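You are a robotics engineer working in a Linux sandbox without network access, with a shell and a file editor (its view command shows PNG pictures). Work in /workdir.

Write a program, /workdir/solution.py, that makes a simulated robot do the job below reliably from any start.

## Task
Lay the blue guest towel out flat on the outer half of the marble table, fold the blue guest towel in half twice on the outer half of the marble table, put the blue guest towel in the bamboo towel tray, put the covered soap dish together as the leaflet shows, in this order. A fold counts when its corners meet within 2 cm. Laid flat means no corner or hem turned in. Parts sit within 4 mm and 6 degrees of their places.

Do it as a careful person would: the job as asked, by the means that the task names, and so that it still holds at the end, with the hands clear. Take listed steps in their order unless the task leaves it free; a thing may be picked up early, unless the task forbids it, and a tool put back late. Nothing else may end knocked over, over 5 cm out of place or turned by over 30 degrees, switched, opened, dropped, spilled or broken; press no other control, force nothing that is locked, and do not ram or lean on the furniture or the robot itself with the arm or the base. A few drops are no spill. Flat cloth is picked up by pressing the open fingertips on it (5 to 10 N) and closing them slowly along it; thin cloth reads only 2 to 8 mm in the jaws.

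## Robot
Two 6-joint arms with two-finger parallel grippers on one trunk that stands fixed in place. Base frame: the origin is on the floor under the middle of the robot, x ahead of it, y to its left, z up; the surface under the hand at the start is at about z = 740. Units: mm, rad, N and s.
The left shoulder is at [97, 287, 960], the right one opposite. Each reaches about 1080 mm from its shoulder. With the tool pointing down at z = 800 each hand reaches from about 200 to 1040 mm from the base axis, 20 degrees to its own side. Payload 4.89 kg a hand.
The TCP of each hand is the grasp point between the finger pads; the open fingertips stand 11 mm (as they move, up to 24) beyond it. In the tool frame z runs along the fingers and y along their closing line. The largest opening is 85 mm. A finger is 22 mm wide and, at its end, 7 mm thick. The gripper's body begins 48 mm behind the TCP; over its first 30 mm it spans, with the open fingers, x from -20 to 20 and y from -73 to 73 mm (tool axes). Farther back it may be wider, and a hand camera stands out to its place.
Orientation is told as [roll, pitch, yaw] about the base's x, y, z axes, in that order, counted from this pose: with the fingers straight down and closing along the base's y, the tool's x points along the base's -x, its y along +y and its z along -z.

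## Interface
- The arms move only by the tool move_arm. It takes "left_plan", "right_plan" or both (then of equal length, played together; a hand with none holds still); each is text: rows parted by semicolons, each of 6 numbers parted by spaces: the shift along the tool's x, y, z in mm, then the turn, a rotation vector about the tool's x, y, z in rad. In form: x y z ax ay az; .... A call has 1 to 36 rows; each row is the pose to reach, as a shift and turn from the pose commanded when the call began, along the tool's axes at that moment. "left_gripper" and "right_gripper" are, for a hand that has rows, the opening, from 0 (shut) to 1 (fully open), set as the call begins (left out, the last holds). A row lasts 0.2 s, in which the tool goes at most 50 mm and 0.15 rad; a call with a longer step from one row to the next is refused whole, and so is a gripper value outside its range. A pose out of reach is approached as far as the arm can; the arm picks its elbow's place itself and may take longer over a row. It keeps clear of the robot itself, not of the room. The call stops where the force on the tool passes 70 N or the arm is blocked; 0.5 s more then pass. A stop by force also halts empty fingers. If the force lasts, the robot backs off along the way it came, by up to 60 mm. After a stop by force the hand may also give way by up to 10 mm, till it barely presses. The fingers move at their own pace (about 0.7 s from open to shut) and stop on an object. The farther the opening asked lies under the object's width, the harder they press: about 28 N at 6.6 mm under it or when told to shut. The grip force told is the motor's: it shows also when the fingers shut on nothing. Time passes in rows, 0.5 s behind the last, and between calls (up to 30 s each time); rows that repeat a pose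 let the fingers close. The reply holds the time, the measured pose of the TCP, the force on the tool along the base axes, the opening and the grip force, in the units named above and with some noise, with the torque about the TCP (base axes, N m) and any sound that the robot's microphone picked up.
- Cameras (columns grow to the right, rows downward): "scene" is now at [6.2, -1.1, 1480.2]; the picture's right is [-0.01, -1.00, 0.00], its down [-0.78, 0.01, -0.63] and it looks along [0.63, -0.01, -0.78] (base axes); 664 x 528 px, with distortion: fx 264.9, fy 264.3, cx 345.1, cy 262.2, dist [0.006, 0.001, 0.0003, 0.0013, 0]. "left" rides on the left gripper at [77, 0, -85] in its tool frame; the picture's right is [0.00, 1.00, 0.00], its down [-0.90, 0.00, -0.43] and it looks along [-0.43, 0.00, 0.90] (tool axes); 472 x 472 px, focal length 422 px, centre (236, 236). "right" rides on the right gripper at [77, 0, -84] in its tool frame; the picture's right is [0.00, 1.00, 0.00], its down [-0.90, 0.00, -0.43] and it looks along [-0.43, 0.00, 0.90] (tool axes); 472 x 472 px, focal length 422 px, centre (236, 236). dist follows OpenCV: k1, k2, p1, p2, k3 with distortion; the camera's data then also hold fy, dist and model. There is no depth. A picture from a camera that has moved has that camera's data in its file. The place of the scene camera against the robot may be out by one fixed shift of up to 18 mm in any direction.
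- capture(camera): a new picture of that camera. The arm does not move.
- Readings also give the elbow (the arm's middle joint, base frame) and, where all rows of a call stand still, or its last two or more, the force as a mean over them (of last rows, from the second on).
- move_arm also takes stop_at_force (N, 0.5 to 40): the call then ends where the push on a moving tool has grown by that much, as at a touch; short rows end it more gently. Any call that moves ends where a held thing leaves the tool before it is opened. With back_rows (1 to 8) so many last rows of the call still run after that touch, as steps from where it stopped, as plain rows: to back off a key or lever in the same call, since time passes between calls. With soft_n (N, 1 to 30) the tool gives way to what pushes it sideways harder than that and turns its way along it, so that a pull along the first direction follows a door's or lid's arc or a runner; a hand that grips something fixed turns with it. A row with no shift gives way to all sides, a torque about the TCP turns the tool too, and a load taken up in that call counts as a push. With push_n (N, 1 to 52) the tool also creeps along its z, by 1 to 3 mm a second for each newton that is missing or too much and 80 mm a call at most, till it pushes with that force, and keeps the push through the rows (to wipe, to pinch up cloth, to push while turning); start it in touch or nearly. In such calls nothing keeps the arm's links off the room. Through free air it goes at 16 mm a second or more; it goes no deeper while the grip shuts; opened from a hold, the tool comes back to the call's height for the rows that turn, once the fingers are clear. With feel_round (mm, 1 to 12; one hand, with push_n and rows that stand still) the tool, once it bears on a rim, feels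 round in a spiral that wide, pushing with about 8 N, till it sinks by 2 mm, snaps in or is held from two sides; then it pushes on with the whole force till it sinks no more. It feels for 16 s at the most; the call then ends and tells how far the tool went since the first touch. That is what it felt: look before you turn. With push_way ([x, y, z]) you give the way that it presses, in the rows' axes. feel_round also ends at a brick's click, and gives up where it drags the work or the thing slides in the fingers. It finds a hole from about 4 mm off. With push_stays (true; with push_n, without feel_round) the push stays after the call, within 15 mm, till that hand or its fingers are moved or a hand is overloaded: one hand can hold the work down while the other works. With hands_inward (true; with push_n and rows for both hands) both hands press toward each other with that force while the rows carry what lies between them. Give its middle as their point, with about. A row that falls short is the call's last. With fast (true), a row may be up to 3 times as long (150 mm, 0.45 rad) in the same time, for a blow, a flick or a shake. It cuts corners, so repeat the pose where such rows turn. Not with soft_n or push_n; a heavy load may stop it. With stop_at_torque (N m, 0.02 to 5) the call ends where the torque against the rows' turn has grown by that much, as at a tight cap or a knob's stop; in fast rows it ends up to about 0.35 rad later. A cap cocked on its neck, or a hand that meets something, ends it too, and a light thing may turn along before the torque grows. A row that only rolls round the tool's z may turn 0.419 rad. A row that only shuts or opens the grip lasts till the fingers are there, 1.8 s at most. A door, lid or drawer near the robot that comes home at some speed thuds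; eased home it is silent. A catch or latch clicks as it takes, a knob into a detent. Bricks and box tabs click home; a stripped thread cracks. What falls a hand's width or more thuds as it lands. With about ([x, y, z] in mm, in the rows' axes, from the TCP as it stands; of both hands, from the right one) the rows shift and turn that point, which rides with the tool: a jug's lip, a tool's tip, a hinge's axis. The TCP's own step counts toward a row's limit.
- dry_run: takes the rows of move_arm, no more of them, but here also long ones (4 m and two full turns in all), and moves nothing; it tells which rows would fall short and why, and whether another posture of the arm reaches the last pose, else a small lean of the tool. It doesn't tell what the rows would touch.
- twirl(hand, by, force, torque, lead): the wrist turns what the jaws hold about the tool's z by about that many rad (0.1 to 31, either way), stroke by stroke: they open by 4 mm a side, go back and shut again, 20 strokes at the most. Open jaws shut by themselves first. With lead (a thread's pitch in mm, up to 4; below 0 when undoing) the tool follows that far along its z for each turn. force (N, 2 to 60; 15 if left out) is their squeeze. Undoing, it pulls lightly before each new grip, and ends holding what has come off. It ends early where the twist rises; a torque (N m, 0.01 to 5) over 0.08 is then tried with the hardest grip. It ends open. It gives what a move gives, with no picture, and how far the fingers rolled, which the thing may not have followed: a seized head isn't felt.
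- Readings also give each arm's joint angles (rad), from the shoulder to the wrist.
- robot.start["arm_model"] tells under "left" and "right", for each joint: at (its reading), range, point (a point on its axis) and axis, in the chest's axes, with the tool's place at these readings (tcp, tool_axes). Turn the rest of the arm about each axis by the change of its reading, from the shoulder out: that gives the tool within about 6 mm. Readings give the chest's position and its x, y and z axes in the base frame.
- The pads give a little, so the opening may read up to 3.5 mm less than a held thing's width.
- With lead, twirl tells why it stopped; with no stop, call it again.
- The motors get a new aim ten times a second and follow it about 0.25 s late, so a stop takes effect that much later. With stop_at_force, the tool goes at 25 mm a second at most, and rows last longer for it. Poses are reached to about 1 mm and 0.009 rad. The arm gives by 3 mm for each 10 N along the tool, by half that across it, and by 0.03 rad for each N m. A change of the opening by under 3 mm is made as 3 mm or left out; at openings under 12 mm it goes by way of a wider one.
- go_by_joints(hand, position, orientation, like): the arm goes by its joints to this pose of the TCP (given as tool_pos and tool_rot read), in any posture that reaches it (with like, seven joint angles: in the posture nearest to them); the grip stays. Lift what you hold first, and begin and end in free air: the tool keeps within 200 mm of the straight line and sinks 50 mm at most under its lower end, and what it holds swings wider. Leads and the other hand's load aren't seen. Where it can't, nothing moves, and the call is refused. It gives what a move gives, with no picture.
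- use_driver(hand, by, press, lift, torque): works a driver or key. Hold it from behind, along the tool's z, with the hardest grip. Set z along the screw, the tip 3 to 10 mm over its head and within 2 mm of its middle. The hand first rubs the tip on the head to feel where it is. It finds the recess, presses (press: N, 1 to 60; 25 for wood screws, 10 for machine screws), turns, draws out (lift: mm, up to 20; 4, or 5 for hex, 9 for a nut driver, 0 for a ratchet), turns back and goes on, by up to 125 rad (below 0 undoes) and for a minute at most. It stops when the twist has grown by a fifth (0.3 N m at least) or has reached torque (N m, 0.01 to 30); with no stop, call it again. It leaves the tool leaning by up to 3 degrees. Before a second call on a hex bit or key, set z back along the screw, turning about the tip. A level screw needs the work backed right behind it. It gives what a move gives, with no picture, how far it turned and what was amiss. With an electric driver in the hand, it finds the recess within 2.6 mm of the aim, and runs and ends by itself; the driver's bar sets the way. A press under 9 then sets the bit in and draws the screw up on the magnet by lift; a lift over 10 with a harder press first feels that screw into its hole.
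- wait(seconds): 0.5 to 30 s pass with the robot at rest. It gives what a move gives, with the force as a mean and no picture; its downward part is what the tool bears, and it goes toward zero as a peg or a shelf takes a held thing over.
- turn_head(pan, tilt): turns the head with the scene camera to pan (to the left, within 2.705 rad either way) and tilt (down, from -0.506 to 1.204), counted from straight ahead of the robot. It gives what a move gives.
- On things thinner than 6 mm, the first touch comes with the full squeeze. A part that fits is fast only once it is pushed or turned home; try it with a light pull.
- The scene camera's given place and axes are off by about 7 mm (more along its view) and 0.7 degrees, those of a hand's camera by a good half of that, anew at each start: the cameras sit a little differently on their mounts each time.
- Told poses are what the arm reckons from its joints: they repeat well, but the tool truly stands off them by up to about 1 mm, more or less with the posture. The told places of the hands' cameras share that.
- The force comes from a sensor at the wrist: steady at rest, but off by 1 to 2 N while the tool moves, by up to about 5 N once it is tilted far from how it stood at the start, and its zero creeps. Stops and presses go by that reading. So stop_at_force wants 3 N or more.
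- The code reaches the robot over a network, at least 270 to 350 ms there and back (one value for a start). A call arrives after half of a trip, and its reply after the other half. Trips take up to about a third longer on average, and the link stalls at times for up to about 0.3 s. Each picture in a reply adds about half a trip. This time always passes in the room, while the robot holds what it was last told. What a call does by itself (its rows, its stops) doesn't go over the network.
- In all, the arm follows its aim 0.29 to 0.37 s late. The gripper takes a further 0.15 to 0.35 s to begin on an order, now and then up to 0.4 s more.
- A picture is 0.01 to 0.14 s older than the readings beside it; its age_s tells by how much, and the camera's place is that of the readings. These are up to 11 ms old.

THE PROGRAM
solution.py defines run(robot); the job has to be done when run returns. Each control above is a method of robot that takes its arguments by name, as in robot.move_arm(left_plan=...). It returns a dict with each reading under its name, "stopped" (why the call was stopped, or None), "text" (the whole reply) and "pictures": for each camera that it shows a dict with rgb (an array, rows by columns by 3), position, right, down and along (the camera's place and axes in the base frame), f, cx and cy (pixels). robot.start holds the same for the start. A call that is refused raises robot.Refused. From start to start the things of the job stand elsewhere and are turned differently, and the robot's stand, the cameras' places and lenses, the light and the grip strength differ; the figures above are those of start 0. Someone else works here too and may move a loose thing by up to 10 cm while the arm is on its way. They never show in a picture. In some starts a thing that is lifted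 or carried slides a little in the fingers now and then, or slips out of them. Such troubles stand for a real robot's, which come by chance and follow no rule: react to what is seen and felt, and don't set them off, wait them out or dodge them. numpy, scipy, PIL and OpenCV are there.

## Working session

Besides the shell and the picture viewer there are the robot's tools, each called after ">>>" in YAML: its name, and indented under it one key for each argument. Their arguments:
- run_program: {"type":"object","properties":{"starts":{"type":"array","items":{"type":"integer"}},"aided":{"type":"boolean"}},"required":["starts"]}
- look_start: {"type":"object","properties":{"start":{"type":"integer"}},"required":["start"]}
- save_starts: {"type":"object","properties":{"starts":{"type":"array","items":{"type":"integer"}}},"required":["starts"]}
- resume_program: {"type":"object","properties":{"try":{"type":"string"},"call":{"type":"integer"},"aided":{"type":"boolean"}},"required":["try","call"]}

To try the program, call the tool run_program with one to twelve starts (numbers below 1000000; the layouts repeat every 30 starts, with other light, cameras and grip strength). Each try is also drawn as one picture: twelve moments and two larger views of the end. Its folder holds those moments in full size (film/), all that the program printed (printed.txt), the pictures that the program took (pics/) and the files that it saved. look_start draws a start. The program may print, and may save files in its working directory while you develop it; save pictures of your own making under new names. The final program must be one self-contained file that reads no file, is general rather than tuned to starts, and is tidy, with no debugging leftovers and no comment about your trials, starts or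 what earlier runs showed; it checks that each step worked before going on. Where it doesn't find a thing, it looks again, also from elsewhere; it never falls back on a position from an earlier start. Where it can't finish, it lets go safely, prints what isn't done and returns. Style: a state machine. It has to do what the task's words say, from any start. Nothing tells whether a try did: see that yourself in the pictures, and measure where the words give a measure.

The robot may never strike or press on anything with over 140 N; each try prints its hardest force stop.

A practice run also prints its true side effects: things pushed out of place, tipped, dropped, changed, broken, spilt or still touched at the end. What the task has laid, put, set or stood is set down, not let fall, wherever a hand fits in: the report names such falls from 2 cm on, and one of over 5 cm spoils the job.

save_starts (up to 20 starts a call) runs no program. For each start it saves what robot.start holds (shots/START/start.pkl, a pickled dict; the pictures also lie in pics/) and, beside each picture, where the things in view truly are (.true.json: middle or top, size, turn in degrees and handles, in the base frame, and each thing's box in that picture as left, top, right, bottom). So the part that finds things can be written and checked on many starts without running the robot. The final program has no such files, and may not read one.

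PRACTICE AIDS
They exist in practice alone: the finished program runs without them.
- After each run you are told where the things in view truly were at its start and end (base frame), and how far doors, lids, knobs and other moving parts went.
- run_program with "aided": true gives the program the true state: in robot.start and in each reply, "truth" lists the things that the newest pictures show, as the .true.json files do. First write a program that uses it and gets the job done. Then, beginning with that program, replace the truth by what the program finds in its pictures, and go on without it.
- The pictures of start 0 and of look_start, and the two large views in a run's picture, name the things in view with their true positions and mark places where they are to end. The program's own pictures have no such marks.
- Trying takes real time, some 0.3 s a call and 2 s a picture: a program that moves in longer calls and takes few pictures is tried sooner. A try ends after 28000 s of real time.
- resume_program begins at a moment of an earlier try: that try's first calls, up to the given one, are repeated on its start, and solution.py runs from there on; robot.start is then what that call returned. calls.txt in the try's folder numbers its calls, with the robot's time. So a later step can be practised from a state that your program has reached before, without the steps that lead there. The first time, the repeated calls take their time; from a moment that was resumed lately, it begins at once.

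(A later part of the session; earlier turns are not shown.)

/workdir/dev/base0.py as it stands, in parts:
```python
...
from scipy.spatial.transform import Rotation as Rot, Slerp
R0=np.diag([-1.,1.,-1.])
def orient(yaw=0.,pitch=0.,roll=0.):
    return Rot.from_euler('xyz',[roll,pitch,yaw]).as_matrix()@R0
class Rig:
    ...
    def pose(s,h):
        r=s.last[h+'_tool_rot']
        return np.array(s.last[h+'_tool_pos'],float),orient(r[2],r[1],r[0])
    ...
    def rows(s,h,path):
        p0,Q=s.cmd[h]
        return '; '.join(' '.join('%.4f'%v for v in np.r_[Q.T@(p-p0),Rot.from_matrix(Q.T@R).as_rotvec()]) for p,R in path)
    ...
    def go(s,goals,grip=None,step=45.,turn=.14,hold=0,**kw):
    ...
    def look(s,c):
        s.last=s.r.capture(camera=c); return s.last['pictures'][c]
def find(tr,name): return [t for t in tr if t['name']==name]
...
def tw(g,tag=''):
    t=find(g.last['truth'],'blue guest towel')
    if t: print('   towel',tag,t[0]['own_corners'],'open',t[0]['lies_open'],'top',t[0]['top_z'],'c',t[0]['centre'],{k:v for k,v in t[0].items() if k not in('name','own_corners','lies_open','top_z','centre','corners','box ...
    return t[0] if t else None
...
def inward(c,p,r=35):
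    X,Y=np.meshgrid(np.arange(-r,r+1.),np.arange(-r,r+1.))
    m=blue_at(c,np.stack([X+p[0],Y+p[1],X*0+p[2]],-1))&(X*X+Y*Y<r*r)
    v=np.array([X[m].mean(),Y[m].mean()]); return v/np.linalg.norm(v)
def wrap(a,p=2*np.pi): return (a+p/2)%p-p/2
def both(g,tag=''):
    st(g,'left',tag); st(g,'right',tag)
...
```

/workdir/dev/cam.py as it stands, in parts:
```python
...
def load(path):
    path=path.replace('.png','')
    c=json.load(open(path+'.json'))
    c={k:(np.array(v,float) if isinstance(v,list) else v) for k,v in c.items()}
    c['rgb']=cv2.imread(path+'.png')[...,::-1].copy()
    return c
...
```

View /workdir/dev/b.png

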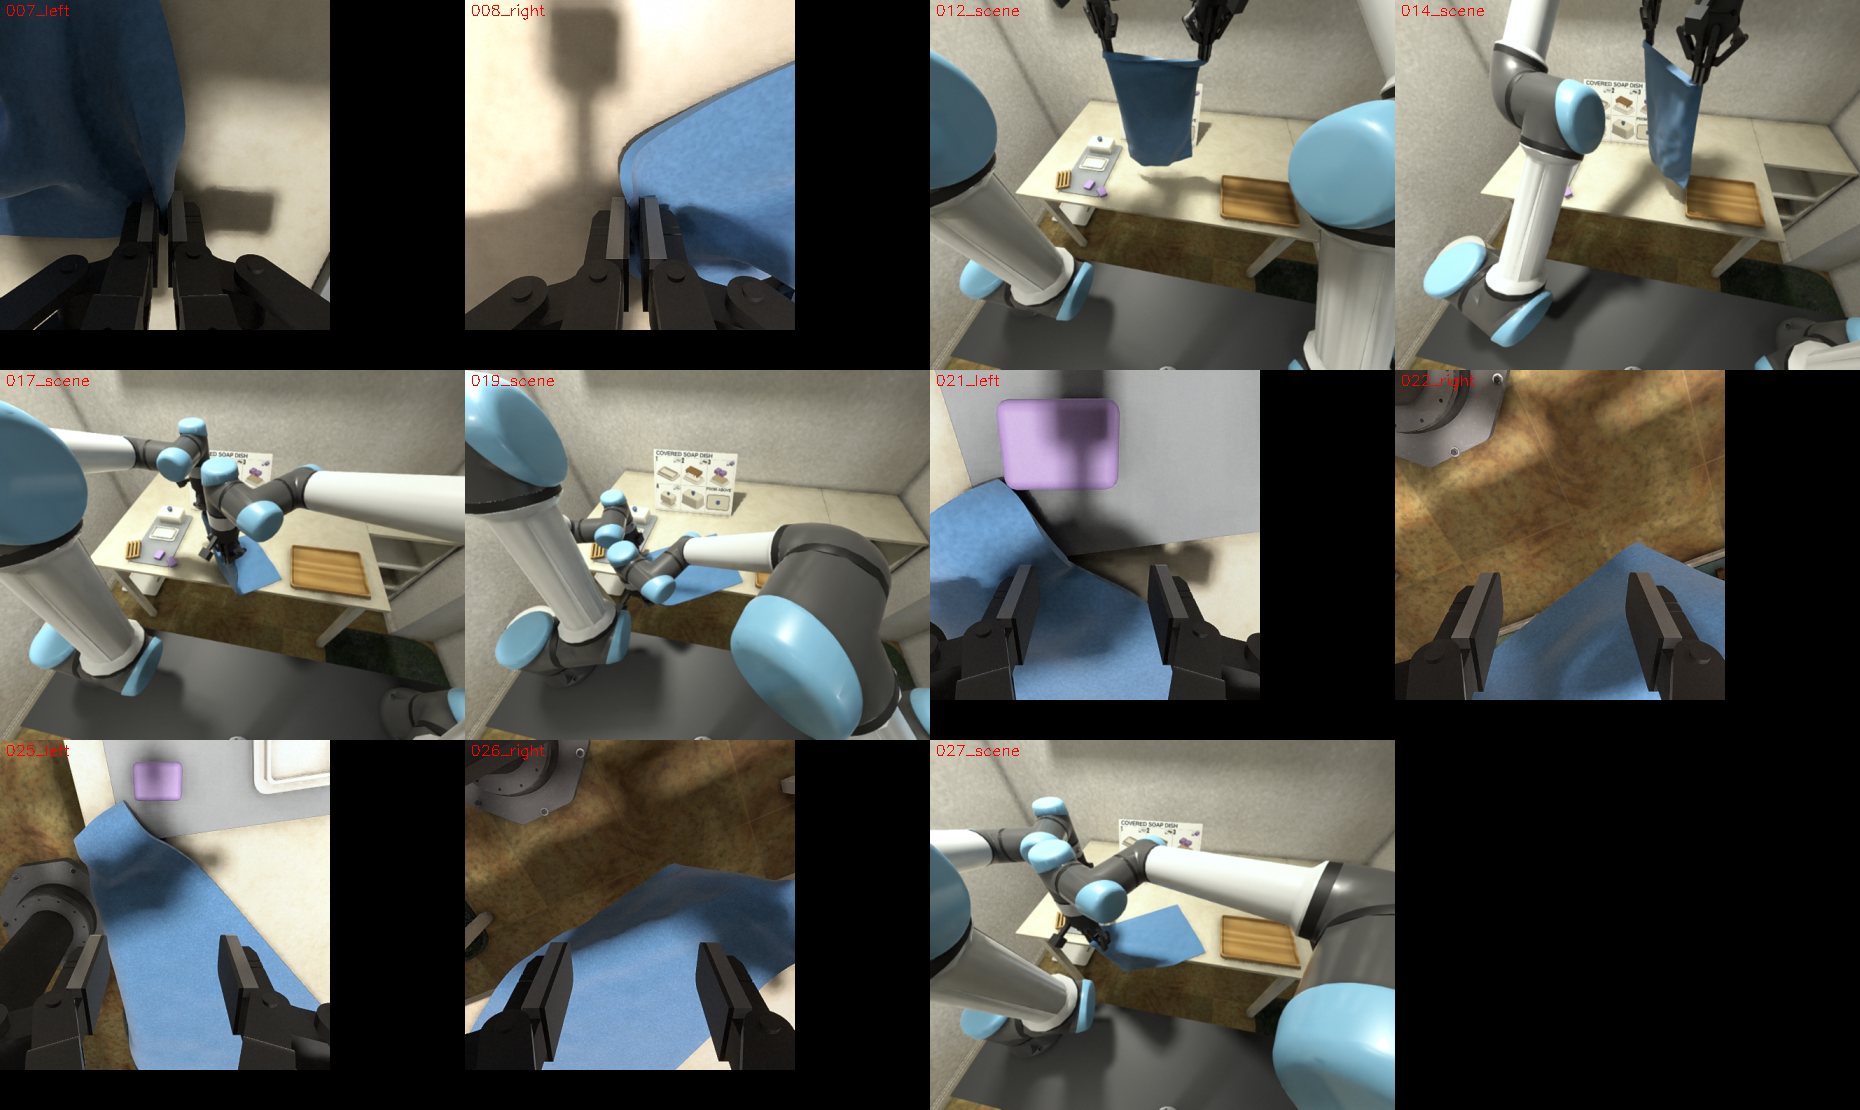

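```bash
cd /workdir; cat >> dev/base0.py <<'E'
LOG=[]
def rec(g,c,tag):
    p=g.look(c)
    LOG.append(dict(tag=tag,cam=c,pic=p,truth=g.last.get('truth'),pose=None if c=='scene' else g.pose(c),width=None if c=='scene' else g.last[c+'_width']))
    return p
E
cat dev/base0.py > solution.py; cat >> solution.py <<'E'
def run(robot):
    g=Rig(robot)
    t0=time.time()
    t=tw(g); b=find(g.last['truth'],'soap board')[0]['centre']; tx,ty=b[0]+5,b[1]-355
    c=robot.start['pictures']['scene']
    g.go({'left':([tx-130,ty+220,1250],orient()),'right':([tx-130,ty-200,1250],orient())}); both(g,'over')
    rec(g,'left','over'); tr=g.last['truth']; rec(g,'right','over'); rec(g,'scene','over')
    T={}
    for h,k in (('left',3),('right',2)):
        p=np.array(t['own_corners'][k]); v=inward(c,p)
        T[h]=(np.r_[p[:2]+v*12,880],orient(wrap(np.arctan2(v[1],v[0])-np.pi/2,np.pi)))
    o=g.go(T); both(g,'hover'); print(o['text'][:200])
    rec(g,'left','hover'); rec(g,'right','hover')
    g.go({'left':([tx-40,ty+355,1100],orient(0,.2)),'right':([tx-60,ty-30,1020],orient(0,.2))}); both(g,'top')
    rec(g,'left','top'); tr=g.last['truth']; rec(g,'right','top')
    first=True
    for name,yo in (('china soap dish',np.pi/2),('bamboo drain grid',np.pi/2),('lavender guest soap',0),('china soap dish cover',0)):
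        for x in find(tr,name):
            yaw=np.radians(x['yaw'])+(0 if 'grid' in name else np.pi/2)
            yaw=wrap(yaw,np.pi)
            goal={'left':([x['centre'][0],x['centre'][1],900 if 'cover' in name else 860],orient(yaw))}
            if first: goal['right']=([tx-75,ty-350,1050],orient(0,.2))
            if 'cover' in name: g.go({'left':(g.cmd['left'][0]+[0,0,45],None)})
            g.go(goal); rec(g,'left',name)
            if first: rec(g,'right','tray')
            first=False
    pickle.dump(LOG,open('log.pkl','wb'))
    g.go({'left':([tx-100,ty+200,1000],orient()),'right':([tx-100,ty-200,1000],orient())})
    def probe(tag,G):
        o=robot.dry_run(**{h+'_plan':g.rows(h,[(np.array(p,float),R)]) for h,(p,R) in G.items()})
        print(tag,o['text'][:500].replace('\n',' | '))
        return o
    for d in (240,180,120):
        o=probe('y%d'%d,{'left':([tx-100,ty+d/2,770],orient(-np.pi/2)),'right':([tx-100,ty-d/2,770],orient(np.pi/2))})
    for d in (270,200):
        probe('x%d'%d,{'left':([tx-190+d,ty+190,770],orient(0)),'right':([tx-190,ty+190,770],orient(0))})
    print(o.keys())
    print('wall',time.time()-t0,g.last['t'])
E
```

```text
(no output)
```

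>>> run_program:
  starts: [0,1,2,3,4,5,6,7,8,9,10,11]
  aided: true

```text
start 0: the program crashed; ended at 3 s after 2 calls; force stops 0; side effects: none; picture: runs/006_start0/film.png
truly, at the start (base frame, mm): blue guest towel middle [611.0, -11.0, 762.0], its own corners [[713.0, -77.0, 743.0], [600.0, -56.0, 743.0], [502.0, -104.0, 759.0], [613.0, 149.0, 748.0]], 29% lying open; outer half of the marble table top [613.0, 0.0, 740.0], turned 90.0 degrees; tray top [527.0, -401.0, 746.0], turned -90.0 degrees; bamboo drain grid middle [512.0, 440.0, 755.0], turned -120.0 degrees; lavender guest soap middle [429.0, 292.0, 757.0], turned -98.0 degrees; lavender guest soap middle [515.0, 263.0, 759.0], turned 147.0 degrees; china soap dish cover middle [744.0, 455.0, 786.0], turned -105.0 degrees; china soap dish middle [620.0, 355.0, 758.0], turned -90.0 degrees; soap board middle [608.0, 355.0, 744.0], turned -90.0 degrees; bamboo towel tray middle [527.0, -401.0, 754.0], turned -90.0 degrees
truly, at the end (base frame, mm): blue guest towel middle [611.0, -11.0, 762.0], its own corners [[713.0, -77.0, 743.0], [600.0, -56.0, 743.0], [502.0, -104.0, 759.0], [613.0, 149.0, 748.0]], 29% lying open; outer half of the marble table top [613.0, 0.0, 740.0], turned 90.0 degrees; tray top [527.0, -401.0, 746.0], turned -90.0 degrees; bamboo drain grid middle [512.0, 440.0, 755.0], turned -120.0 degrees; lavender guest soap middle [429.0, 292.0, 757.0], turned -98.0 degrees; lavender guest soap middle [515.0, 263.0, 759.0], turned 147.0 degrees; china soap dish cover middle [744.0, 455.0, 786.0], turned -105.0 degrees
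   towel  [[713.0, -77.0, 743.0], [600.0, -56.0, 743.0], [502.0, -104.0, 759.0], [613.0, 149.0, 748.0]] open 0.29 top 818.0 c [611.0, -11.0, 762.0] {}
   2.7 over left [482.9, 220.7, 1249.7] F [-0.3, 0.4, -0.4] w 85.3 gf 0.1 stop None
   2.7 over right [483.1, -199.9, 1249.5] F [0.0, 0.0, 0.0] w 85.3 gf 0.1 stop None
Traceback (most recent call last):
  File "solution.py", line 86, in run
    rec(g,'left','over'); tr=g.last['truth']; rec(g,'right','over'); rec(g,'scene','over')
    ~~~^^^^^^^^^^^^^^^^^
  File "solution.py", line 78, in rec
    LOG.append(dict(tag=tag,cam=c,pic=p,truth=g.last.get('truth'),pose=None if c=='scene' else g.pose(c),width=None if c=='scene' else g.last[c+'_width']))
                                                                                               ~~~~~~^^^
  File "solution.py", line 11, in pose
    r=s.last[h+'_tool_rot']
      ~~~~~~^^^^^^^^^^^^^^^
KeyError: 'left_tool_rot'

start 1: the program crashed; ended at 3 s after 2 calls; force stops 0; side effects: none; picture: runs/006_start1/film.png
truly, at the start (base frame, mm): blue guest towel middle [704.0, 136.0, 760.0], its own corners [[785.0, 35.0, 744.0], [682.0, 96.0, 743.0], [574.0, 87.0, 779.0], [751.0, 292.0, 747.0]], 32% lying open; outer half of the marble table top [663.0, 150.0, 740.0], turned 90.0 degrees; tray top [595.0, -162.0, 746.0], turned -98.0 degrees; bamboo drain grid middle [553.0, 595.0, 755.0], turned 134.0 degrees; lavender guest soap middle [493.0, 479.0, 759.0], turned -157.0 degrees; lavender guest soap middle [578.0, 455.0, 759.0], turned -93.0 degrees; china soap dish cover middle [783.0, 505.0, 787.0], turned -90.0 degrees; bamboo towel tray middle [595.0, -162.0, 754.0], turned -98.0 degrees; soap board middle [658.0, 505.0, 744.0], turned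 -90.0 degrees; china soap dish middle [670.0, 505.0, 758.0], turned -90.0 degrees
truly, at the end (base frame, mm): blue guest towel middle [704.0, 136.0, 760.0], its own corners [[785.0, 35.0, 744.0], [682.0, 96.0, 743.0], [574.0, 87.0, 779.0], [751.0, 292.0, 747.0]], 32% lying open; outer half of the marble table top [663.0, 150.0, 740.0], turned 90.0 degrees; tray top [595.0, -162.0, 746.0], turned -98.0 degrees; bamboo drain grid middle [553.0, 595.0, 755.0], turned 134.0 degrees; lavender guest soap middle [493.0, 479.0, 759.0], turned -157.0 degrees; lavender guest soap middle [578.0, 455.0, 759.0], turned -93.0 degrees; china soap dish cover middle [783.0, 505.0, 787.0], turned -90.0 degrees
   towel  [[785.0, 35.0, 744.0], [682.0, 96.0, 743.0], [574.0, 87.0, 779.0], [751.0, 292.0, 747.0]] open 0.32 top 810.0 c [704.0, 136.0, 760.0] {}
   2.0 over left [533.0, 369.6, 1249.6] F [0.4, 0.0, 0.4] w 85.2 gf 0.1 stop None
   2.0 over right [532.3, -51.3, 1250.3] F [-0.6, -0.2, -0.5] w 85.2 gf 0.0 stop None
Traceback (most recent call last):
  File "solution.py", line 86, in run
    rec(g,'left','over'); tr=g.last['truth']; rec(g,'right','over'); rec(g,'scene','over')
    ~~~^^^^^^^^^^^^^^^^^
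  File "solution.py", line 78, in rec
    LOG.append(dict(tag=tag,cam=c,pic=p,truth=g.last.get('truth'),pose=None if c=='scene' else g.pose(c),width=None if c=='scene' else g.last[c+'_width']))
                                                                                               ~~~~~~^^^
  File "solution.py", line 11, in pose
    r=s.last[h+'_tool_rot']
      ~~~~~~^^^^^^^^^^^^^^^
KeyError: 'left_tool_rot'

start 2: the program crashed; ended at 3 s after 2 calls; force stops 0; side effects: none; picture: runs/006_start2/film.png
truly, at the start (base frame, mm): blue guest towel middle [543.0, 25.0, 761.0], its own corners [[640.0, -52.0, 743.0], [534.0, -12.0, 743.0], [422.0, -39.0, 785.0], [557.0, 190.0, 747.0]], 32% lying open; outer half of the marble table top [613.0, 50.0, 740.0], turned 90.0 degrees; tray top [544.0, -250.0, 746.0], turned -91.0 degrees; bamboo drain grid middle [474.0, 445.0, 759.0], turned -94.0 degrees; lavender guest soap middle [430.0, 302.0, 756.0], turned 62.0 degrees; lavender guest soap middle [507.0, 301.0, 757.0], turned -103.0 degrees; china soap dish cover middle [733.0, 405.0, 787.0], turned -90.0 degrees; china soap dish middle [620.0, 405.0, 758.0], turned -90.0 degrees; soap board middle [608.0, 405.0, 744.0], turned -90.0 degrees; bamboo towel tray middle [544.0, -250.0, 754.0], turned -91.0 degrees
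truly, at the end (base frame, mm): blue guest towel middle [543.0, 25.0, 761.0], its own corners [[640.0, -52.0, 743.0], [534.0, -12.0, 743.0], [422.0, -39.0, 785.0], [557.0, 190.0, 747.0]], 32% lying open; outer half of the marble table top [613.0, 50.0, 740.0], turned 90.0 degrees; tray top [544.0, -250.0, 746.0], turned -91.0 degrees; bamboo drain grid middle [474.0, 445.0, 759.0], turned -94.0 degrees; lavender guest soap middle [430.0, 302.0, 756.0], turned 62.0 degrees; lavender guest soap middle [507.0, 301.0, 757.0], turned -103.0 degrees; china soap dish cover middle [733.0, 405.0, 787.0], turned -90.0 degrees
   towel  [[640.0, -52.0, 743.0], [534.0, -12.0, 743.0], [422.0, -39.0, 785.0], [557.0, 190.0, 747.0]] open 0.32 top 820.0 c [543.0, 25.0, 761.0] {}
   2.4 over left [483.3, 269.8, 1249.4] F [0.0, 0.2, -0.3] w 85.2 gf 0.1 stop None
   2.4 over right [482.8, -150.2, 1249.8] F [0.2, 0.0, -0.5] w 85.2 gf 0.1 stop None
Traceback (most recent call last):
  File "solution.py", line 86, in run
    rec(g,'left','over'); tr=g.last['truth']; rec(g,'right','over'); rec(g,'scene','over')
    ~~~^^^^^^^^^^^^^^^^^
  File "solution.py", line 78, in rec
    LOG.append(dict(tag=tag,cam=c,pic=p,truth=g.last.get('truth'),pose=None if c=='scene' else g.pose(c),width=None if c=='scene' else g.last[c+'_width']))
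                                                                                               ~~~~~~^^^
  File "solution.py", line 11, in pose
    r=s.last[h+'_tool_rot']
      ~~~~~~^^^^^^^^^^^^^^^
KeyError: 'left_tool_rot'

start 3: the program crashed; ended at 3 s after 2 calls; force stops 0; side effects: none; picture: runs/006_start3/film.png
truly, at the start (base frame, mm): blue guest towel middle [493.0, 239.0, 760.0], its own corners [[583.0, 142.0, 743.0], [472.0, 199.0, 743.0], [368.0, 186.0, 777.0], [546.0, 397.0, 749.0]], 31% lying open; outer half of the marble table top [513.0, 200.0, 740.0], turned 90.0 degrees; tray top [444.0, -179.0, 746.0], turned -89.0 degrees; lavender guest soap middle [329.0, 451.0, 756.0], turned -164.0 degrees; lavender guest soap middle [371.0, 533.0, 759.0], turned -166.0 degrees; china soap dish cover middle [633.0, 555.0, 787.0], turned -90.0 degrees; china soap dish middle [520.0, 555.0, 758.0], turned -90.0 degrees; soap board middle [508.0, 555.0, 744.0], turned -90.0 degrees; soap dish leaflet middle [792.0, 217.0, 873.0], turned -107.0 degrees; bamboo towel tray middle [444.0, -179.0, 754.0], turned -89.0 degrees
truly, at the end (base frame, mm): blue guest towel middle [493.0, 239.0, 760.0], its own corners [[583.0, 142.0, 743.0], [472.0, 199.0, 743.0], [368.0, 186.0, 777.0], [546.0, 397.0, 749.0]], 31% lying open; outer half of the marble table top [513.0, 200.0, 740.0], turned 90.0 degrees; tray top [444.0, -179.0, 746.0], turned -89.0 degrees; bamboo drain grid middle [343.0, 658.0, 755.0], turned -70.0 degrees; lavender guest soap middle [329.0, 451.0, 756.0], turned -164.0 degrees; lavender guest soap middle [371.0, 533.0, 759.0], turned -166.0 degrees; china soap dish cover middle [633.0, 555.0, 787.0],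 turned -90.0 degrees
   towel  [[583.0, 142.0, 743.0], [472.0, 199.0, 743.0], [368.0, 186.0, 777.0], [546.0, 397.0, 749.0]] open 0.31 top 810.0 c [493.0, 239.0, 760.0] {}
   2.2 over left [383.2, 420.0, 1249.2] F [0.3, 0.6, -0.1] w 85.1 gf 0.1 stop None
   2.2 over right [383.6, 0.6, 1250.0] F [0.8, -1.1, -0.1] w 85.1 gf 0.0 stop None
Traceback (most recent call last):
  File "solution.py", line 86, in run
    rec(g,'left','over'); tr=g.last['truth']; rec(g,'right','over'); rec(g,'scene','over')
    ~~~^^^^^^^^^^^^^^^^^
  File "solution.py", line 78, in rec
    LOG.append(dict(tag=tag,cam=c,pic=p,truth=g.last.get('truth'),pose=None if c=='scene' else g.pose(c),width=None if c=='scene' else g.last[c+'_width']))
                                                                                               ~~~~~~^^^
  File "solution.py", line 11, in pose
    r=s.last[h+'_tool_rot']
      ~~~~~~^^^^^^^^^^^^^^^
KeyError: 'left_tool_rot'

start 4: the program crashed; ended at 3 s after 2 calls; force stops 0; side effects: none; picture: runs/006_start4/film.png
truly, at the start (base frame, mm): blue guest towel middle [607.0, 2.0, 762.0], its own corners [[706.0, -71.0, 743.0], [595.0, -28.0, 743.0], [503.0, -64.0, 778.0], [642.0, 167.0, 746.0]], 29% lying open; outer half of the marble table top [613.0, 50.0, 740.0], turned 90.0 degrees; tray top [547.0, -306.0, 746.0], turned -89.0 degrees; bamboo drain grid middle [533.0, 346.0, 755.0], turned -91.0 degrees; lavender guest soap middle [427.0, 380.0, 757.0], turned 127.0 degrees; lavender guest soap middle [718.0, 331.0, 759.0], turned 85.0 degrees; china soap dish cover middle [759.0, 468.0, 787.0], turned 151.0 degrees; china soap dish middle [620.0, 405.0, 758.0], turned -90.0 degrees; soap board middle [608.0, 405.0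, 744.0], turned -90.0 degrees; bamboo towel tray middle [547.0, -306.0, 754.0], turned -89.0 degrees
truly, at the end (base frame, mm): blue guest towel middle [607.0, 2.0, 762.0], its own corners [[706.0, -71.0, 743.0], [595.0, -28.0, 743.0], [503.0, -64.0, 778.0], [642.0, 167.0, 746.0]], 29% lying open; outer half of the marble table top [613.0, 50.0, 740.0], turned 90.0 degrees; tray top [547.0, -306.0, 746.0], turned -89.0 degrees; bamboo drain grid middle [533.0, 346.0, 755.0], turned -91.0 degrees; lavender guest soap middle [427.0, 380.0, 757.0], turned 127.0 degrees; lavender guest soap middle [718.0, 331.0, 759.0], turned 85.0 degrees; china soap dish cover middle [759.0, 468.0, 787.0], turned 151.0 degrees
   towel  [[706.0, -71.0, 743.0], [595.0, -28.0, 743.0], [503.0, -64.0, 778.0], [642.0, 167.0, 746.0]] open 0.29 top 820.0 c [607.0, 2.0, 762.0] {}
   2.2 over left [482.9, 270.0, 1249.8] F [0.0, 0.2, -0.4] w 85.0 gf 0.1 stop None
   2.2 over right [483.0, -150.6, 1249.7] F [0.5, -0.1, -0.5] w 85.0 gf 0.1 stop None
Traceback (most recent call last):
  File "solution.py", line 86, in run
    rec(g,'left','over'); tr=g.last['truth']; rec(g,'right','over'); rec(g,'scene','over')
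    ~~~^^^^^^^^^^^^^^^^^
  File "solution.py", line 78, in rec
    LOG.append(dict(tag=tag,cam=c,pic=p,truth=g.last.get('truth'),pose=None if c=='scene' else g.pose(c),width=None if c=='scene' else g.last[c+'_width']))
                                                                                               ~~~~~~^^^
  File "solution.py", line 11, in pose
    r=s.last[h+'_tool_rot']
      ~~~~~~^^^^^^^^^^^^^^^
KeyError: 'left_tool_rot'

start 5: the program crashed; ended at 3 s after 2 calls; force stops 0; side effects: none; picture: runs/006_start5/film.png
truly, at the start (base frame, mm): blue guest towel middle [536.0, 144.0, 759.0], its own corners [[632.0, 55.0, 743.0], [519.0, 100.0, 743.0], [409.0, 86.0, 786.0], [563.0, 300.0, 747.0]], 32% lying open; outer half of the marble table top [563.0, 100.0, 740.0], turned 90.0 degrees; tray top [481.0, -254.0, 746.0], turned -88.0 degrees; bamboo drain grid middle [404.0, 487.0, 759.0], turned 55.0 degrees; lavender guest soap middle [463.0, 357.0, 758.0], turned -44.0 degrees; lavender guest soap middle [623.0, 350.0, 756.0], turned 175.0 degrees; china soap dish cover middle [738.0, 530.0, 784.0], turned 143.0 degrees; china soap dish middle [570.0, 455.0, 758.0], turned -90.0 degrees; soap board middle [558.0, 455.0, 744.0], turned -90.0 degrees; bamboo towel tray middle [481.0, -254.0, 754.0], turned -88.0 degrees
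truly, at the end (base frame, mm): blue guest towel middle [536.0, 144.0, 759.0], its own corners [[632.0, 55.0, 743.0], [519.0, 100.0, 743.0], [409.0, 86.0, 786.0], [563.0, 300.0, 747.0]], 32% lying open; outer half of the marble table top [563.0, 100.0, 740.0], turned 90.0 degrees; tray top [481.0, -254.0, 746.0], turned -88.0 degrees; bamboo drain grid middle [404.0, 487.0, 759.0], turned 55.0 degrees; lavender guest soap middle [463.0, 357.0, 758.0], turned -44.0 degrees; lavender guest soap middle [623.0, 350.0, 756.0], turned 175.0 degrees; china soap dish cover middle [738.0, 530.0, 784.0], turned 143.0 degrees
   towel  [[632.0, 55.0, 743.0], [519.0, 100.0, 743.0], [409.0, 86.0, 786.0], [563.0, 300.0, 747.0]] open 0.32 top 803.0 c [536.0, 144.0, 759.0] {}
   2.1 over left [433.1, 319.6, 1249.6] F [0.3, 0.2, -0.5] w 85.2 gf 0.1 stop None
   2.1 over right [432.8, -99.8, 1250.0] F [0.1, 0.0, 0.0] w 85.2 gf 0.0 stop None
Traceback (most recent call last):
  File "solution.py", line 86, in run
    rec(g,'left','over'); tr=g.last['truth']; rec(g,'right','over'); rec(g,'scene','over')
    ~~~^^^^^^^^^^^^^^^^^
  File "solution.py", line 78, in rec
    LOG.append(dict(tag=tag,cam=c,pic=p,truth=g.last.get('truth'),pose=None if c=='scene' else g.pose(c),width=None if c=='scene' else g.last[c+'_width']))
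                                                                                               ~~~~~~^^^
  File "solution.py", line 11, in pose
    r=s.last[h+'_tool_rot']
      ~~~~~~^^^^^^^^^^^^^^^
KeyError: 'left_tool_rot'

start 6: the program crashed; ended at 3 s after 2 calls; force stops 0; side effects: none; picture: runs/006_start6/film.png
truly, at the start (base frame, mm): blue guest towel middle [628.0, 132.0, 761.0], its own corners [[727.0, 54.0, 743.0], [616.0, 92.0, 743.0], [497.0, 71.0, 779.0], [646.0, 296.0, 747.0]], 32% lying open; outer half of the marble table top [663.0, 100.0, 740.0], turned 90.0 degrees; tray top [580.0, -259.0, 746.0], turned -88.0 degrees; bamboo drain grid middle [515.0, 523.0, 755.0], turned -21.0 degrees; lavender guest soap middle [509.0, 373.0, 759.0], turned -68.0 degrees; lavender guest soap middle [578.0, 405.0, 759.0], turned -93.0 degrees; china soap dish cover middle [840.0, 537.0, 784.0], turned -75.0 degrees; bamboo towel tray middle [580.0, -259.0, 754.0], turned -88.0 degrees; soap board middle [658.0, 455.0, 744.0], turned -90.0 degrees; china soap dish middle [670.0, 455.0, 758.0], turned -90.0 degrees
truly, at the end (base frame, mm): blue guest towel middle [628.0, 132.0, 761.0], its own corners [[727.0, 54.0, 743.0], [616.0, 92.0, 743.0], [497.0, 71.0, 779.0], [646.0, 296.0, 747.0]], 32% lying open; tray top [580.0, -259.0, 746.0], turned -88.0 degrees; bamboo drain grid middle [515.0, 523.0, 755.0], turned -21.0 degrees; lavender guest soap middle [509.0, 373.0, 759.0], turned -68.0 degrees; lavender guest soap middle [578.0, 405.0, 759.0], turned -93.0 degrees; china soap dish cover middle [840.0, 537.0, 784.0], turned -75.0 degrees
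   towel  [[727.0, 54.0, 743.0], [616.0, 92.0, 743.0], [497.0, 71.0, 779.0], [646.0, 296.0, 747.0]] open 0.32 top 818.0 c [628.0, 132.0, 761.0] {}
   2.4 over left [533.2, 319.7, 1249.5] F [0.1, 0.1, -0.1] w 85.2 gf 0.1 stop None
   2.4 over right [532.8, -100.0, 1249.8] F [0.1, -0.6, -0.7] w 85.2 gf 0.0 stop None
Traceback (most recent call last):
  File "solution.py", line 86, in run
    rec(g,'left','over'); tr=g.last['truth']; rec(g,'right','over'); rec(g,'scene','over')
    ~~~^^^^^^^^^^^^^^^^^
  File "solution.py", line 78, in rec
    LOG.append(dict(tag=tag,cam=c,pic=p,truth=g.last.get('truth'),pose=None if c=='scene' else g.pose(c),width=None if c=='scene' else g.last[c+'_width']))
                                                                                               ~~~~~~^^^
  File "solution.py", line 11, in pose
    r=s.last[h+'_tool_rot']
      ~~~~~~^^^^^^^^^^^^^^^
KeyError: 'left_tool_rot'

start 7: the program crashed; ended at 3 s after 2 calls; force stops 0; side effects: none; picture: runs/006_start7/film.png
truly, at the start (base frame, mm): blue guest towel middle [593.0, 151.0, 761.0], its own corners [[701.0, 86.0, 743.0], [588.0, 108.0, 743.0], [473.0, 56.0, 747.0], [582.0, 313.0, 747.0]], 32% lying open; outer half of the marble table top [563.0, 150.0, 740.0], turned 90.0 degrees; tray top [481.0, -205.0, 746.0], turned -90.0 degrees; bamboo drain grid middle [459.0, 597.0, 755.0], turned 127.0 degrees; lavender guest soap middle [408.0, 439.0, 759.0], turned -19.0 degrees; lavender guest soap middle [478.0, 455.0, 759.0], turned -93.0 degrees; china soap dish cover middle [683.0, 505.0, 787.0], turned -90.0 degrees; china soap dish middle [570.0, 505.0, 758.0], turned -90.0 degrees; soap board middle [558.0, 505.0, 744.0], turned -90.0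 degrees; bamboo towel tray middle [481.0, -205.0, 754.0], turned -90.0 degrees; soap dish leaflet middle [868.0, 221.0, 873.0], turned -84.0 degrees
truly, at the end (base frame, mm): blue guest towel middle [593.0, 151.0, 761.0], its own corners [[701.0, 86.0, 743.0], [588.0, 108.0, 743.0], [473.0, 56.0, 747.0], [582.0, 313.0, 747.0]], 32% lying open; outer half of the marble table top [563.0, 150.0, 740.0], turned 90.0 degrees; tray top [481.0, -205.0, 746.0], turned -90.0 degrees; bamboo drain grid middle [459.0, 597.0, 755.0], turned 127.0 degrees; lavender guest soap middle [408.0, 439.0, 759.0], turned -19.0 degrees; lavender guest soap middle [478.0, 455.0, 759.0], turned -93.0 degrees; china soap dish cover middle [683.0, 505.0, 787.0], turned -90.0 degrees
   towel  [[701.0, 86.0, 743.0], [588.0, 108.0, 743.0], [473.0, 56.0, 747.0], [582.0, 313.0, 747.0]] open 0.32 top 816.0 c [593.0, 151.0, 761.0] {}
   2.2 over left [433.1, 369.7, 1249.5] F [0.0, -0.7, -0.8] w 85.0 gf 0.0 stop None
   2.2 over right [433.1, -50.1, 1250.2] F [0.5, -0.1, -0.7] w 85.0 gf 0.0 stop None
Traceback (most recent call last):
  File "solution.py", line 86, in run
    rec(g,'left','over'); tr=g.last['truth']; rec(g,'right','over'); rec(g,'scene','over')
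    ~~~^^^^^^^^^^^^^^^^^
  File "solution.py", line 78, in rec
    LOG.append(dict(tag=tag,cam=c,pic=p,truth=g.last.get('truth'),pose=None if c=='scene' else g.pose(c),width=None if c=='scene' else g.last[c+'_width']))
                                                                                               ~~~~~~^^^
  File "solution.py", line 11, in pose
    r=s.last[h+'_tool_rot']
      ~~~~~~^^^^^^^^^^^^^^^
KeyError: 'left_tool_rot'

start 8: the program crashed; ended at 3 s after 2 calls; force stops 0; side effects: none; picture: runs/006_start8/film.png
truly, at the start (base frame, mm): blue guest towel middle [642.0, 87.0, 758.0], its own corners [[737.0, -3.0, 743.0], [626.0, 43.0, 743.0], [477.0, 54.0, 764.0], [673.0, 255.0, 747.0]], 36% lying open; tray top [598.0, -330.0, 746.0], turned -90.0 degrees; bamboo drain grid middle [523.0, 496.0, 758.0], turned -164.0 degrees; lavender guest soap middle [530.0, 384.0, 759.0], turned -152.0 degrees; lavender guest soap middle [769.0, 312.0, 759.0], turned 31.0 degrees; china soap dish cover middle [808.0, 489.0, 786.0], turned 30.0 degrees; china soap dish middle [670.0, 405.0, 758.0], turned -90.0 degrees; soap board middle [658.0, 405.0, 744.0], turned -90.0 degrees; bamboo towel tray middle [598.0, -330.0, 754.0], turned -90.0 degrees
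truly, at the end (base frame, mm): blue guest towel middle [642.0, 87.0, 758.0], its own corners [[737.0, -3.0, 743.0], [626.0, 43.0, 743.0], [477.0, 54.0, 764.0], [673.0, 255.0, 747.0]], 36% lying open; outer half of the marble table top [663.0, 50.0, 740.0], turned 90.0 degrees; tray top [598.0, -330.0, 746.0], turned -90.0 degrees; bamboo drain grid middle [523.0, 496.0, 758.0], turned -164.0 degrees; lavender guest soap middle [530.0, 384.0, 759.0], turned -152.0 degrees; lavender guest soap middle [769.0, 312.0, 759.0], turned 31.0 degrees; china soap dish cover middle [808.0, 489.0, 786.0], turned 30.0 degrees
   towel  [[737.0, -3.0, 743.0], [626.0, 43.0, 743.0], [477.0, 54.0, 764.0], [673.0, 255.0, 747.0]] open 0.36 top 802.0 c [642.0, 87.0, 758.0] {}
   2.5 over left [532.8, 270.1, 1249.6] F [0.2, 0.4, 0.9] w 85.0 gf 0.0 stop None
   2.5 over right [532.6, -150.3, 1250.2] F [-0.2, -0.3, -0.4] w 85.0 gf 0.0 stop None
Traceback (most recent call last):
  File "solution.py", line 86, in run
    rec(g,'left','over'); tr=g.last['truth']; rec(g,'right','over'); rec(g,'scene','over')
    ~~~^^^^^^^^^^^^^^^^^
  File "solution.py", line 78, in rec
    LOG.append(dict(tag=tag,cam=c,pic=p,truth=g.last.get('truth'),pose=None if c=='scene' else g.pose(c),width=None if c=='scene' else g.last[c+'_width']))
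                                                                                               ~~~~~~^^^
  File "solution.py", line 11, in pose
    r=s.last[h+'_tool_rot']
      ~~~~~~^^^^^^^^^^^^^^^
KeyError: 'left_tool_rot'

start 9: the program crashed; ended at 3 s after 2 calls; force stops 0; side effects: none; picture: runs/006_start9/film.png
truly, at the start (base frame, mm): blue guest towel middle [691.0, 61.0, 762.0], its own corners [[785.0, -17.0, 743.0], [676.0, 23.0, 742.0], [586.0, -12.0, 774.0], [717.0, 216.0, 747.0]], 28% lying open; outer half of the marble table top [663.0, 100.0, 740.0], turned 90.0 degrees; tray top [578.0, -280.0, 746.0], turned -90.0 degrees; bamboo drain grid middle [510.0, 515.0, 759.0], turned 135.0 degrees; lavender guest soap middle [477.0, 353.0, 756.0], turned -160.0 degrees; lavender guest soap middle [552.0, 362.0, 759.0], turned -107.0 degrees; china soap dish cover middle [798.0, 515.0, 787.0], turned 9.0 degrees; china soap dish middle [670.0, 455.0, 758.0], turned -90.0 degrees; soap board middle [658.0, 455.0, 744.0], turned -90.0 degrees; bamboo towel tray middle [578.0, -280.0, 754.0], turned -90.0 degrees
truly, at the end (base frame, mm): blue guest towel middle [691.0, 61.0, 762.0], its own corners [[785.0, -17.0, 743.0], [676.0, 23.0, 742.0], [586.0, -12.0, 774.0], [717.0, 216.0, 747.0]], 28% lying open; outer half of the marble table top [663.0, 100.0, 740.0], turned 90.0 degrees; tray top [578.0, -280.0, 746.0], turned -90.0 degrees; bamboo drain grid middle [510.0, 515.0, 759.0], turned 135.0 degrees; lavender guest soap middle [477.0, 353.0, 756.0], turned -160.0 degrees; lavender guest soap middle [552.0, 362.0, 759.0], turned -107.0 degrees; china soap dish cover middle [798.0, 515.0, 787.0], turned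 9.0 degrees
   towel  [[785.0, -17.0, 743.0], [676.0, 23.0, 742.0], [586.0, -12.0, 774.0], [717.0, 216.0, 747.0]] open 0.28 top 823.0 c [691.0, 61.0, 762.0] {}
   2.2 over left [532.9, 320.2, 1249.6] F [0.1, 0.6, -0.6] w 85.3 gf 0.0 stop None
   2.2 over right [533.0, -100.7, 1249.4] F [0.5, -0.1, -0.1] w 85.3 gf 0.0 stop None
Traceback (most recent call last):
  File "solution.py", line 86, in run
    rec(g,'left','over'); tr=g.last['truth']; rec(g,'right','over'); rec(g,'scene','over')
    ~~~^^^^^^^^^^^^^^^^^
  File "solution.py", line 78, in rec
    LOG.append(dict(tag=tag,cam=c,pic=p,truth=g.last.get('truth'),pose=None if c=='scene' else g.pose(c),width=None if c=='scene' else g.last[c+'_width']))
                                                                                               ~~~~~~^^^
  File "solution.py", line 11, in pose
    r=s.last[h+'_tool_rot']
      ~~~~~~^^^^^^^^^^^^^^^
KeyError: 'left_tool_rot'

start 10: the program crashed; ended at 3 s after 2 calls; force stops 0; side effects: none; picture: runs/006_start10/film.png
truly, at the start (base frame, mm): blue guest towel middle [487.0, 90.0, 763.0], its own corners [[586.0, 13.0, 743.0], [470.0, 50.0, 743.0], [376.0, -4.0, 757.0], [494.0, 233.0, 768.0]], 24% lying open; outer half of the marble table top [513.0, 50.0, 740.0], turned 90.0 degrees; tray top [438.0, -337.0, 746.0], turned -88.0 degrees; bamboo drain grid middle [399.0, 442.0, 759.0], turned 164.0 degrees; lavender guest soap middle [362.0, 355.0, 759.0], turned -86.0 degrees; lavender guest soap middle [428.0, 355.0, 759.0], turned -93.0 degrees; china soap dish cover middle [633.0, 405.0, 787.0], turned -90.0 degrees; china soap dish middle [520.0, 405.0, 758.0], turned -90.0 degrees; soap board middle [508.0, 405.0, 744.0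], turned -90.0 degrees; bamboo towel tray middle [438.0, -337.0, 754.0], turned -88.0 degrees; soap dish leaflet middle [824.0, 206.0, 873.0], turned -90.0 degrees
truly, at the end (base frame, mm): blue guest towel middle [487.0, 90.0, 763.0], its own corners [[586.0, 13.0, 743.0], [470.0, 50.0, 743.0], [376.0, -4.0, 757.0], [494.0, 233.0, 768.0]], 24% lying open; outer half of the marble table top [513.0, 50.0, 740.0], turned 90.0 degrees; tray top [438.0, -337.0, 746.0], turned -88.0 degrees; bamboo drain grid middle [399.0, 442.0, 759.0], turned 164.0 degrees; lavender guest soap middle [362.0, 355.0, 759.0], turned -86.0 degrees; lavender guest soap middle [428.0, 355.0, 759.0], turned -93.0 degrees; china soap dish cover middle [633.0, 405.0, 787.0], turned -90.0 degrees
   towel  [[586.0, 13.0, 743.0], [470.0, 50.0, 743.0], [376.0, -4.0, 757.0], [494.0, 233.0, 768.0]] open 0.24 top 805.0 c [487.0, 90.0, 763.0] {}
   2.4 over left [382.7, 270.2, 1250.4] F [0.2, 0.6, 0.4] w 85.3 gf 0.1 stop None
   2.4 over right [382.9, -150.0, 1249.4] F [0.2, -0.1, -0.7] w 85.3 gf 0.0 stop None
Traceback (most recent call last):
  File "solution.py", line 86, in run
    rec(g,'left','over'); tr=g.last['truth']; rec(g,'right','over'); rec(g,'scene','over')
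    ~~~^^^^^^^^^^^^^^^^^
  File "solution.py", line 78, in rec
    LOG.append(dict(tag=tag,cam=c,pic=p,truth=g.last.get('truth'),pose=None if c=='scene' else g.pose(c),width=None if c=='scene' else g.last[c+'_width']))
                                                                                               ~~~~~~^^^
  File "solution.py", line 11, in pose
    r=s.last[h+'_tool_rot']
      ~~~~~~^^^^^^^^^^^^^^^
KeyError: 'left_tool_rot'

start 11: the program crashed; ended at 3 s after 2 calls; force stops 0; side effects: none; picture: runs/006_start11/film.png
truly, at the start (base frame, mm): blue guest towel middle [548.0, 130.0, 758.0], its own corners [[655.0, 51.0, 746.0], [538.0, 81.0, 743.0], [414.0, 53.0, 768.0], [547.0, 288.0, 747.0]], 33% lying open; outer half of the marble table top [563.0, 150.0, 740.0], turned 90.0 degrees; tray top [496.0, -232.0, 746.0], turned -91.0 degrees; bamboo drain grid middle [412.0, 586.0, 755.0], turned -180.0 degrees; lavender guest soap middle [377.0, 405.0, 756.0], turned -73.0 degrees; lavender guest soap middle [443.0, 499.0, 759.0], turned 159.0 degrees; china soap dish cover middle [683.0, 505.0, 787.0], turned -90.0 degrees; soap dish leaflet middle [800.0, 154.0, 873.0], turned -73.0 degrees; china soap dish middle [570.0, 505.0, 758.0], turned -90.0 degrees; soap board middle [558.0, 505.0, 744.0], turned -90.0 degrees; bamboo towel tray middle [496.0, -232.0, 754.0], turned -91.0 degrees
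truly, at the end (base frame, mm): blue guest towel middle [548.0, 130.0, 758.0], its own corners [[655.0, 51.0, 746.0], [538.0, 81.0, 743.0], [414.0, 53.0, 768.0], [547.0, 288.0, 747.0]], 33% lying open; outer half of the marble table top [563.0, 150.0, 740.0], turned 90.0 degrees; tray top [496.0, -232.0, 746.0], turned -91.0 degrees; bamboo drain grid middle [412.0, 586.0, 755.0], turned -180.0 degrees; lavender guest soap middle [377.0, 405.0, 756.0], turned -73.0 degrees; lavender guest soap middle [443.0, 499.0, 759.0], turned 159.0 degrees; china soap dish cover middle [683.0, 505.0, 787.0], turned -90.0 degrees
   towel  [[655.0, 51.0, 746.0], [538.0, 81.0, 743.0], [414.0, 53.0, 768.0], [547.0, 288.0, 747.0]] open 0.33 top 803.0 c [548.0, 130.0, 758.0] {}
   2.2 over left [432.9, 369.7, 1249.2] F [0.3, 0.2, -0.9] w 85.1 gf 0.2 stop None
   2.2 over right [433.1, -50.6, 1250.1] F [0.2, -0.3, 0.4] w 85.1 gf 0.1 stop None
Traceback (most recent call last):
  File "solution.py", line 86, in run
    rec(g,'left','over'); tr=g.last['truth']; rec(g,'right','over'); rec(g,'scene','over')
    ~~~^^^^^^^^^^^^^^^^^
  File "solution.py", line 78, in rec
    LOG.append(dict(tag=tag,cam=c,pic=p,truth=g.last.get('truth'),pose=None if c=='scene' else g.pose(c),width=None if c=='scene' else g.last[c+'_width']))
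                                                                                               ~~~~~~^^^
  File "solution.py", line 11, in pose
    r=s.last[h+'_tool_rot']
      ~~~~~~^^^^^^^^^^^^^^^
KeyError: 'left_tool_rot'
```

```bash
cd /workdir; ls runs; ls runs/*_start3
```

```text
003_start0
004_start0
005_start0
005_start12
005_start14
005_start25
006_start0
006_start1
006_start10
006_start11
006_start2
006_start3
006_start4
006_start5
006_start6
006_start7
006_start8
006_start9
calls.txt
film
film.png
pics
printed.txt
solution.py
```

```bash
cd /workdir; python3 - <<'E'
s=open('dev/base0.py').read()
s=s.replace("s.last=s.r.capture(camera=c); return s.last['pictures'][c]","s.last={**s.last,**s.r.capture(camera=c)}; return s.last['pictures'][c]")
s=s.replace("R0=np.diag","""import builtins
_f=open('log.txt','w')
def print(*a,**k): builtins.print(*a,file=_f,flush=True)
R0=np.diag""",1)
open('dev/base0.py','w').write(s)
b=open('solution.py').read(); b=b[b.index('def run(robot)'):]
open('solution.py','w').write(s+b)
E
cat > dev/mock.py <<'E'
"""Kinematics-only stand-in used to smoke-test the program's flow."""
import pickle,json,numpy as np,runpy,sys,os
from scipy.spatial.transform import Rotation as Rot
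R0=np.diag([-1.,1.,-1.])
class Refused(Exception): pass
class Mock:
    Refused=Refused
    def __init__(s,n):
        s.start=pickle.load(open(f'/workdir/shots/{n}/start.pkl','rb'))
        s.start['truth']=json.load(open(f'/workdir/shots/{n}/pics/000_scene.true.json'))['things']
        s.o={k:v for k,v in s.start.items() if k not in('pictures','arm_model')}
        s.P={h:(np.array(s.o[h+'_tool_pos']),Rot.from_euler('xyz',s.o[h+'_tool_rot']).as_matrix()@R0) for h in('left','right')}
    def move_arm(s,**a):
        n=[]
        for h in s.P:
            if h+'_plan' in a:
                rows=np.array([[float(v) for v in r.split()] for r in a[h+'_plan'].split(';')]); n.append(len(rows))
                assert 1<=len(rows)<=36
                k=3 if a.get('fast') else 1
                q=np.vstack([np.zeros(6),rows])
                assert np.linalg.norm(np.diff(q[:,:3],axis=0),axis=1).max()<=50*k,'step'
                r=Rot.from_rotvec(q[:,3:]); assert (r[:-1].inv()*r[1:]).magnitude().max()<=.15*k+1e-6,'turn'
                p,R=s.P[h]; s.P[h]=(p+R@rows[-1,:3],R@r[-1].as_matrix())
                s.o[h+'_tool_pos']=list(s.P[h][0].round(1)); s.o[h+'_tool_rot']=list(Rot.from_matrix(s.P[h][1]@R0).as_euler('xyz'))
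                if h+'_gripper' in a:
                    assert 0<=a[h+'_gripper']<=1; s.o[h+'_width']=max(4,85*a[h+'_gripper'])
        assert len(set(n))==1
        s.o['t']+=.2*n[0]+1.0
        return dict(s.o,pictures={})
    def dry_run(s,**a): return dict(text='dry',stopped=None)
    def wait(s,seconds): return dict(s.o,pictures={})
    def capture(s,camera):
        s.o['t']+=.35
        return dict(text='taken',stopped=None,truth=s.start['truth'],pictures={camera:s.start['pictures'][camera]})
if __name__=='__main__':
    os.makedirs('/tmp/mock',exist_ok=True); os.chdir('/tmp/mock')
    m=Mock(int(sys.argv[1])); runpy.run_path('/workdir/solution.py')['run'](m); print('sim time',m.o['t'])
E
python3 dev/mock.py 0
```

```text
sim time 29.950000000000006
```

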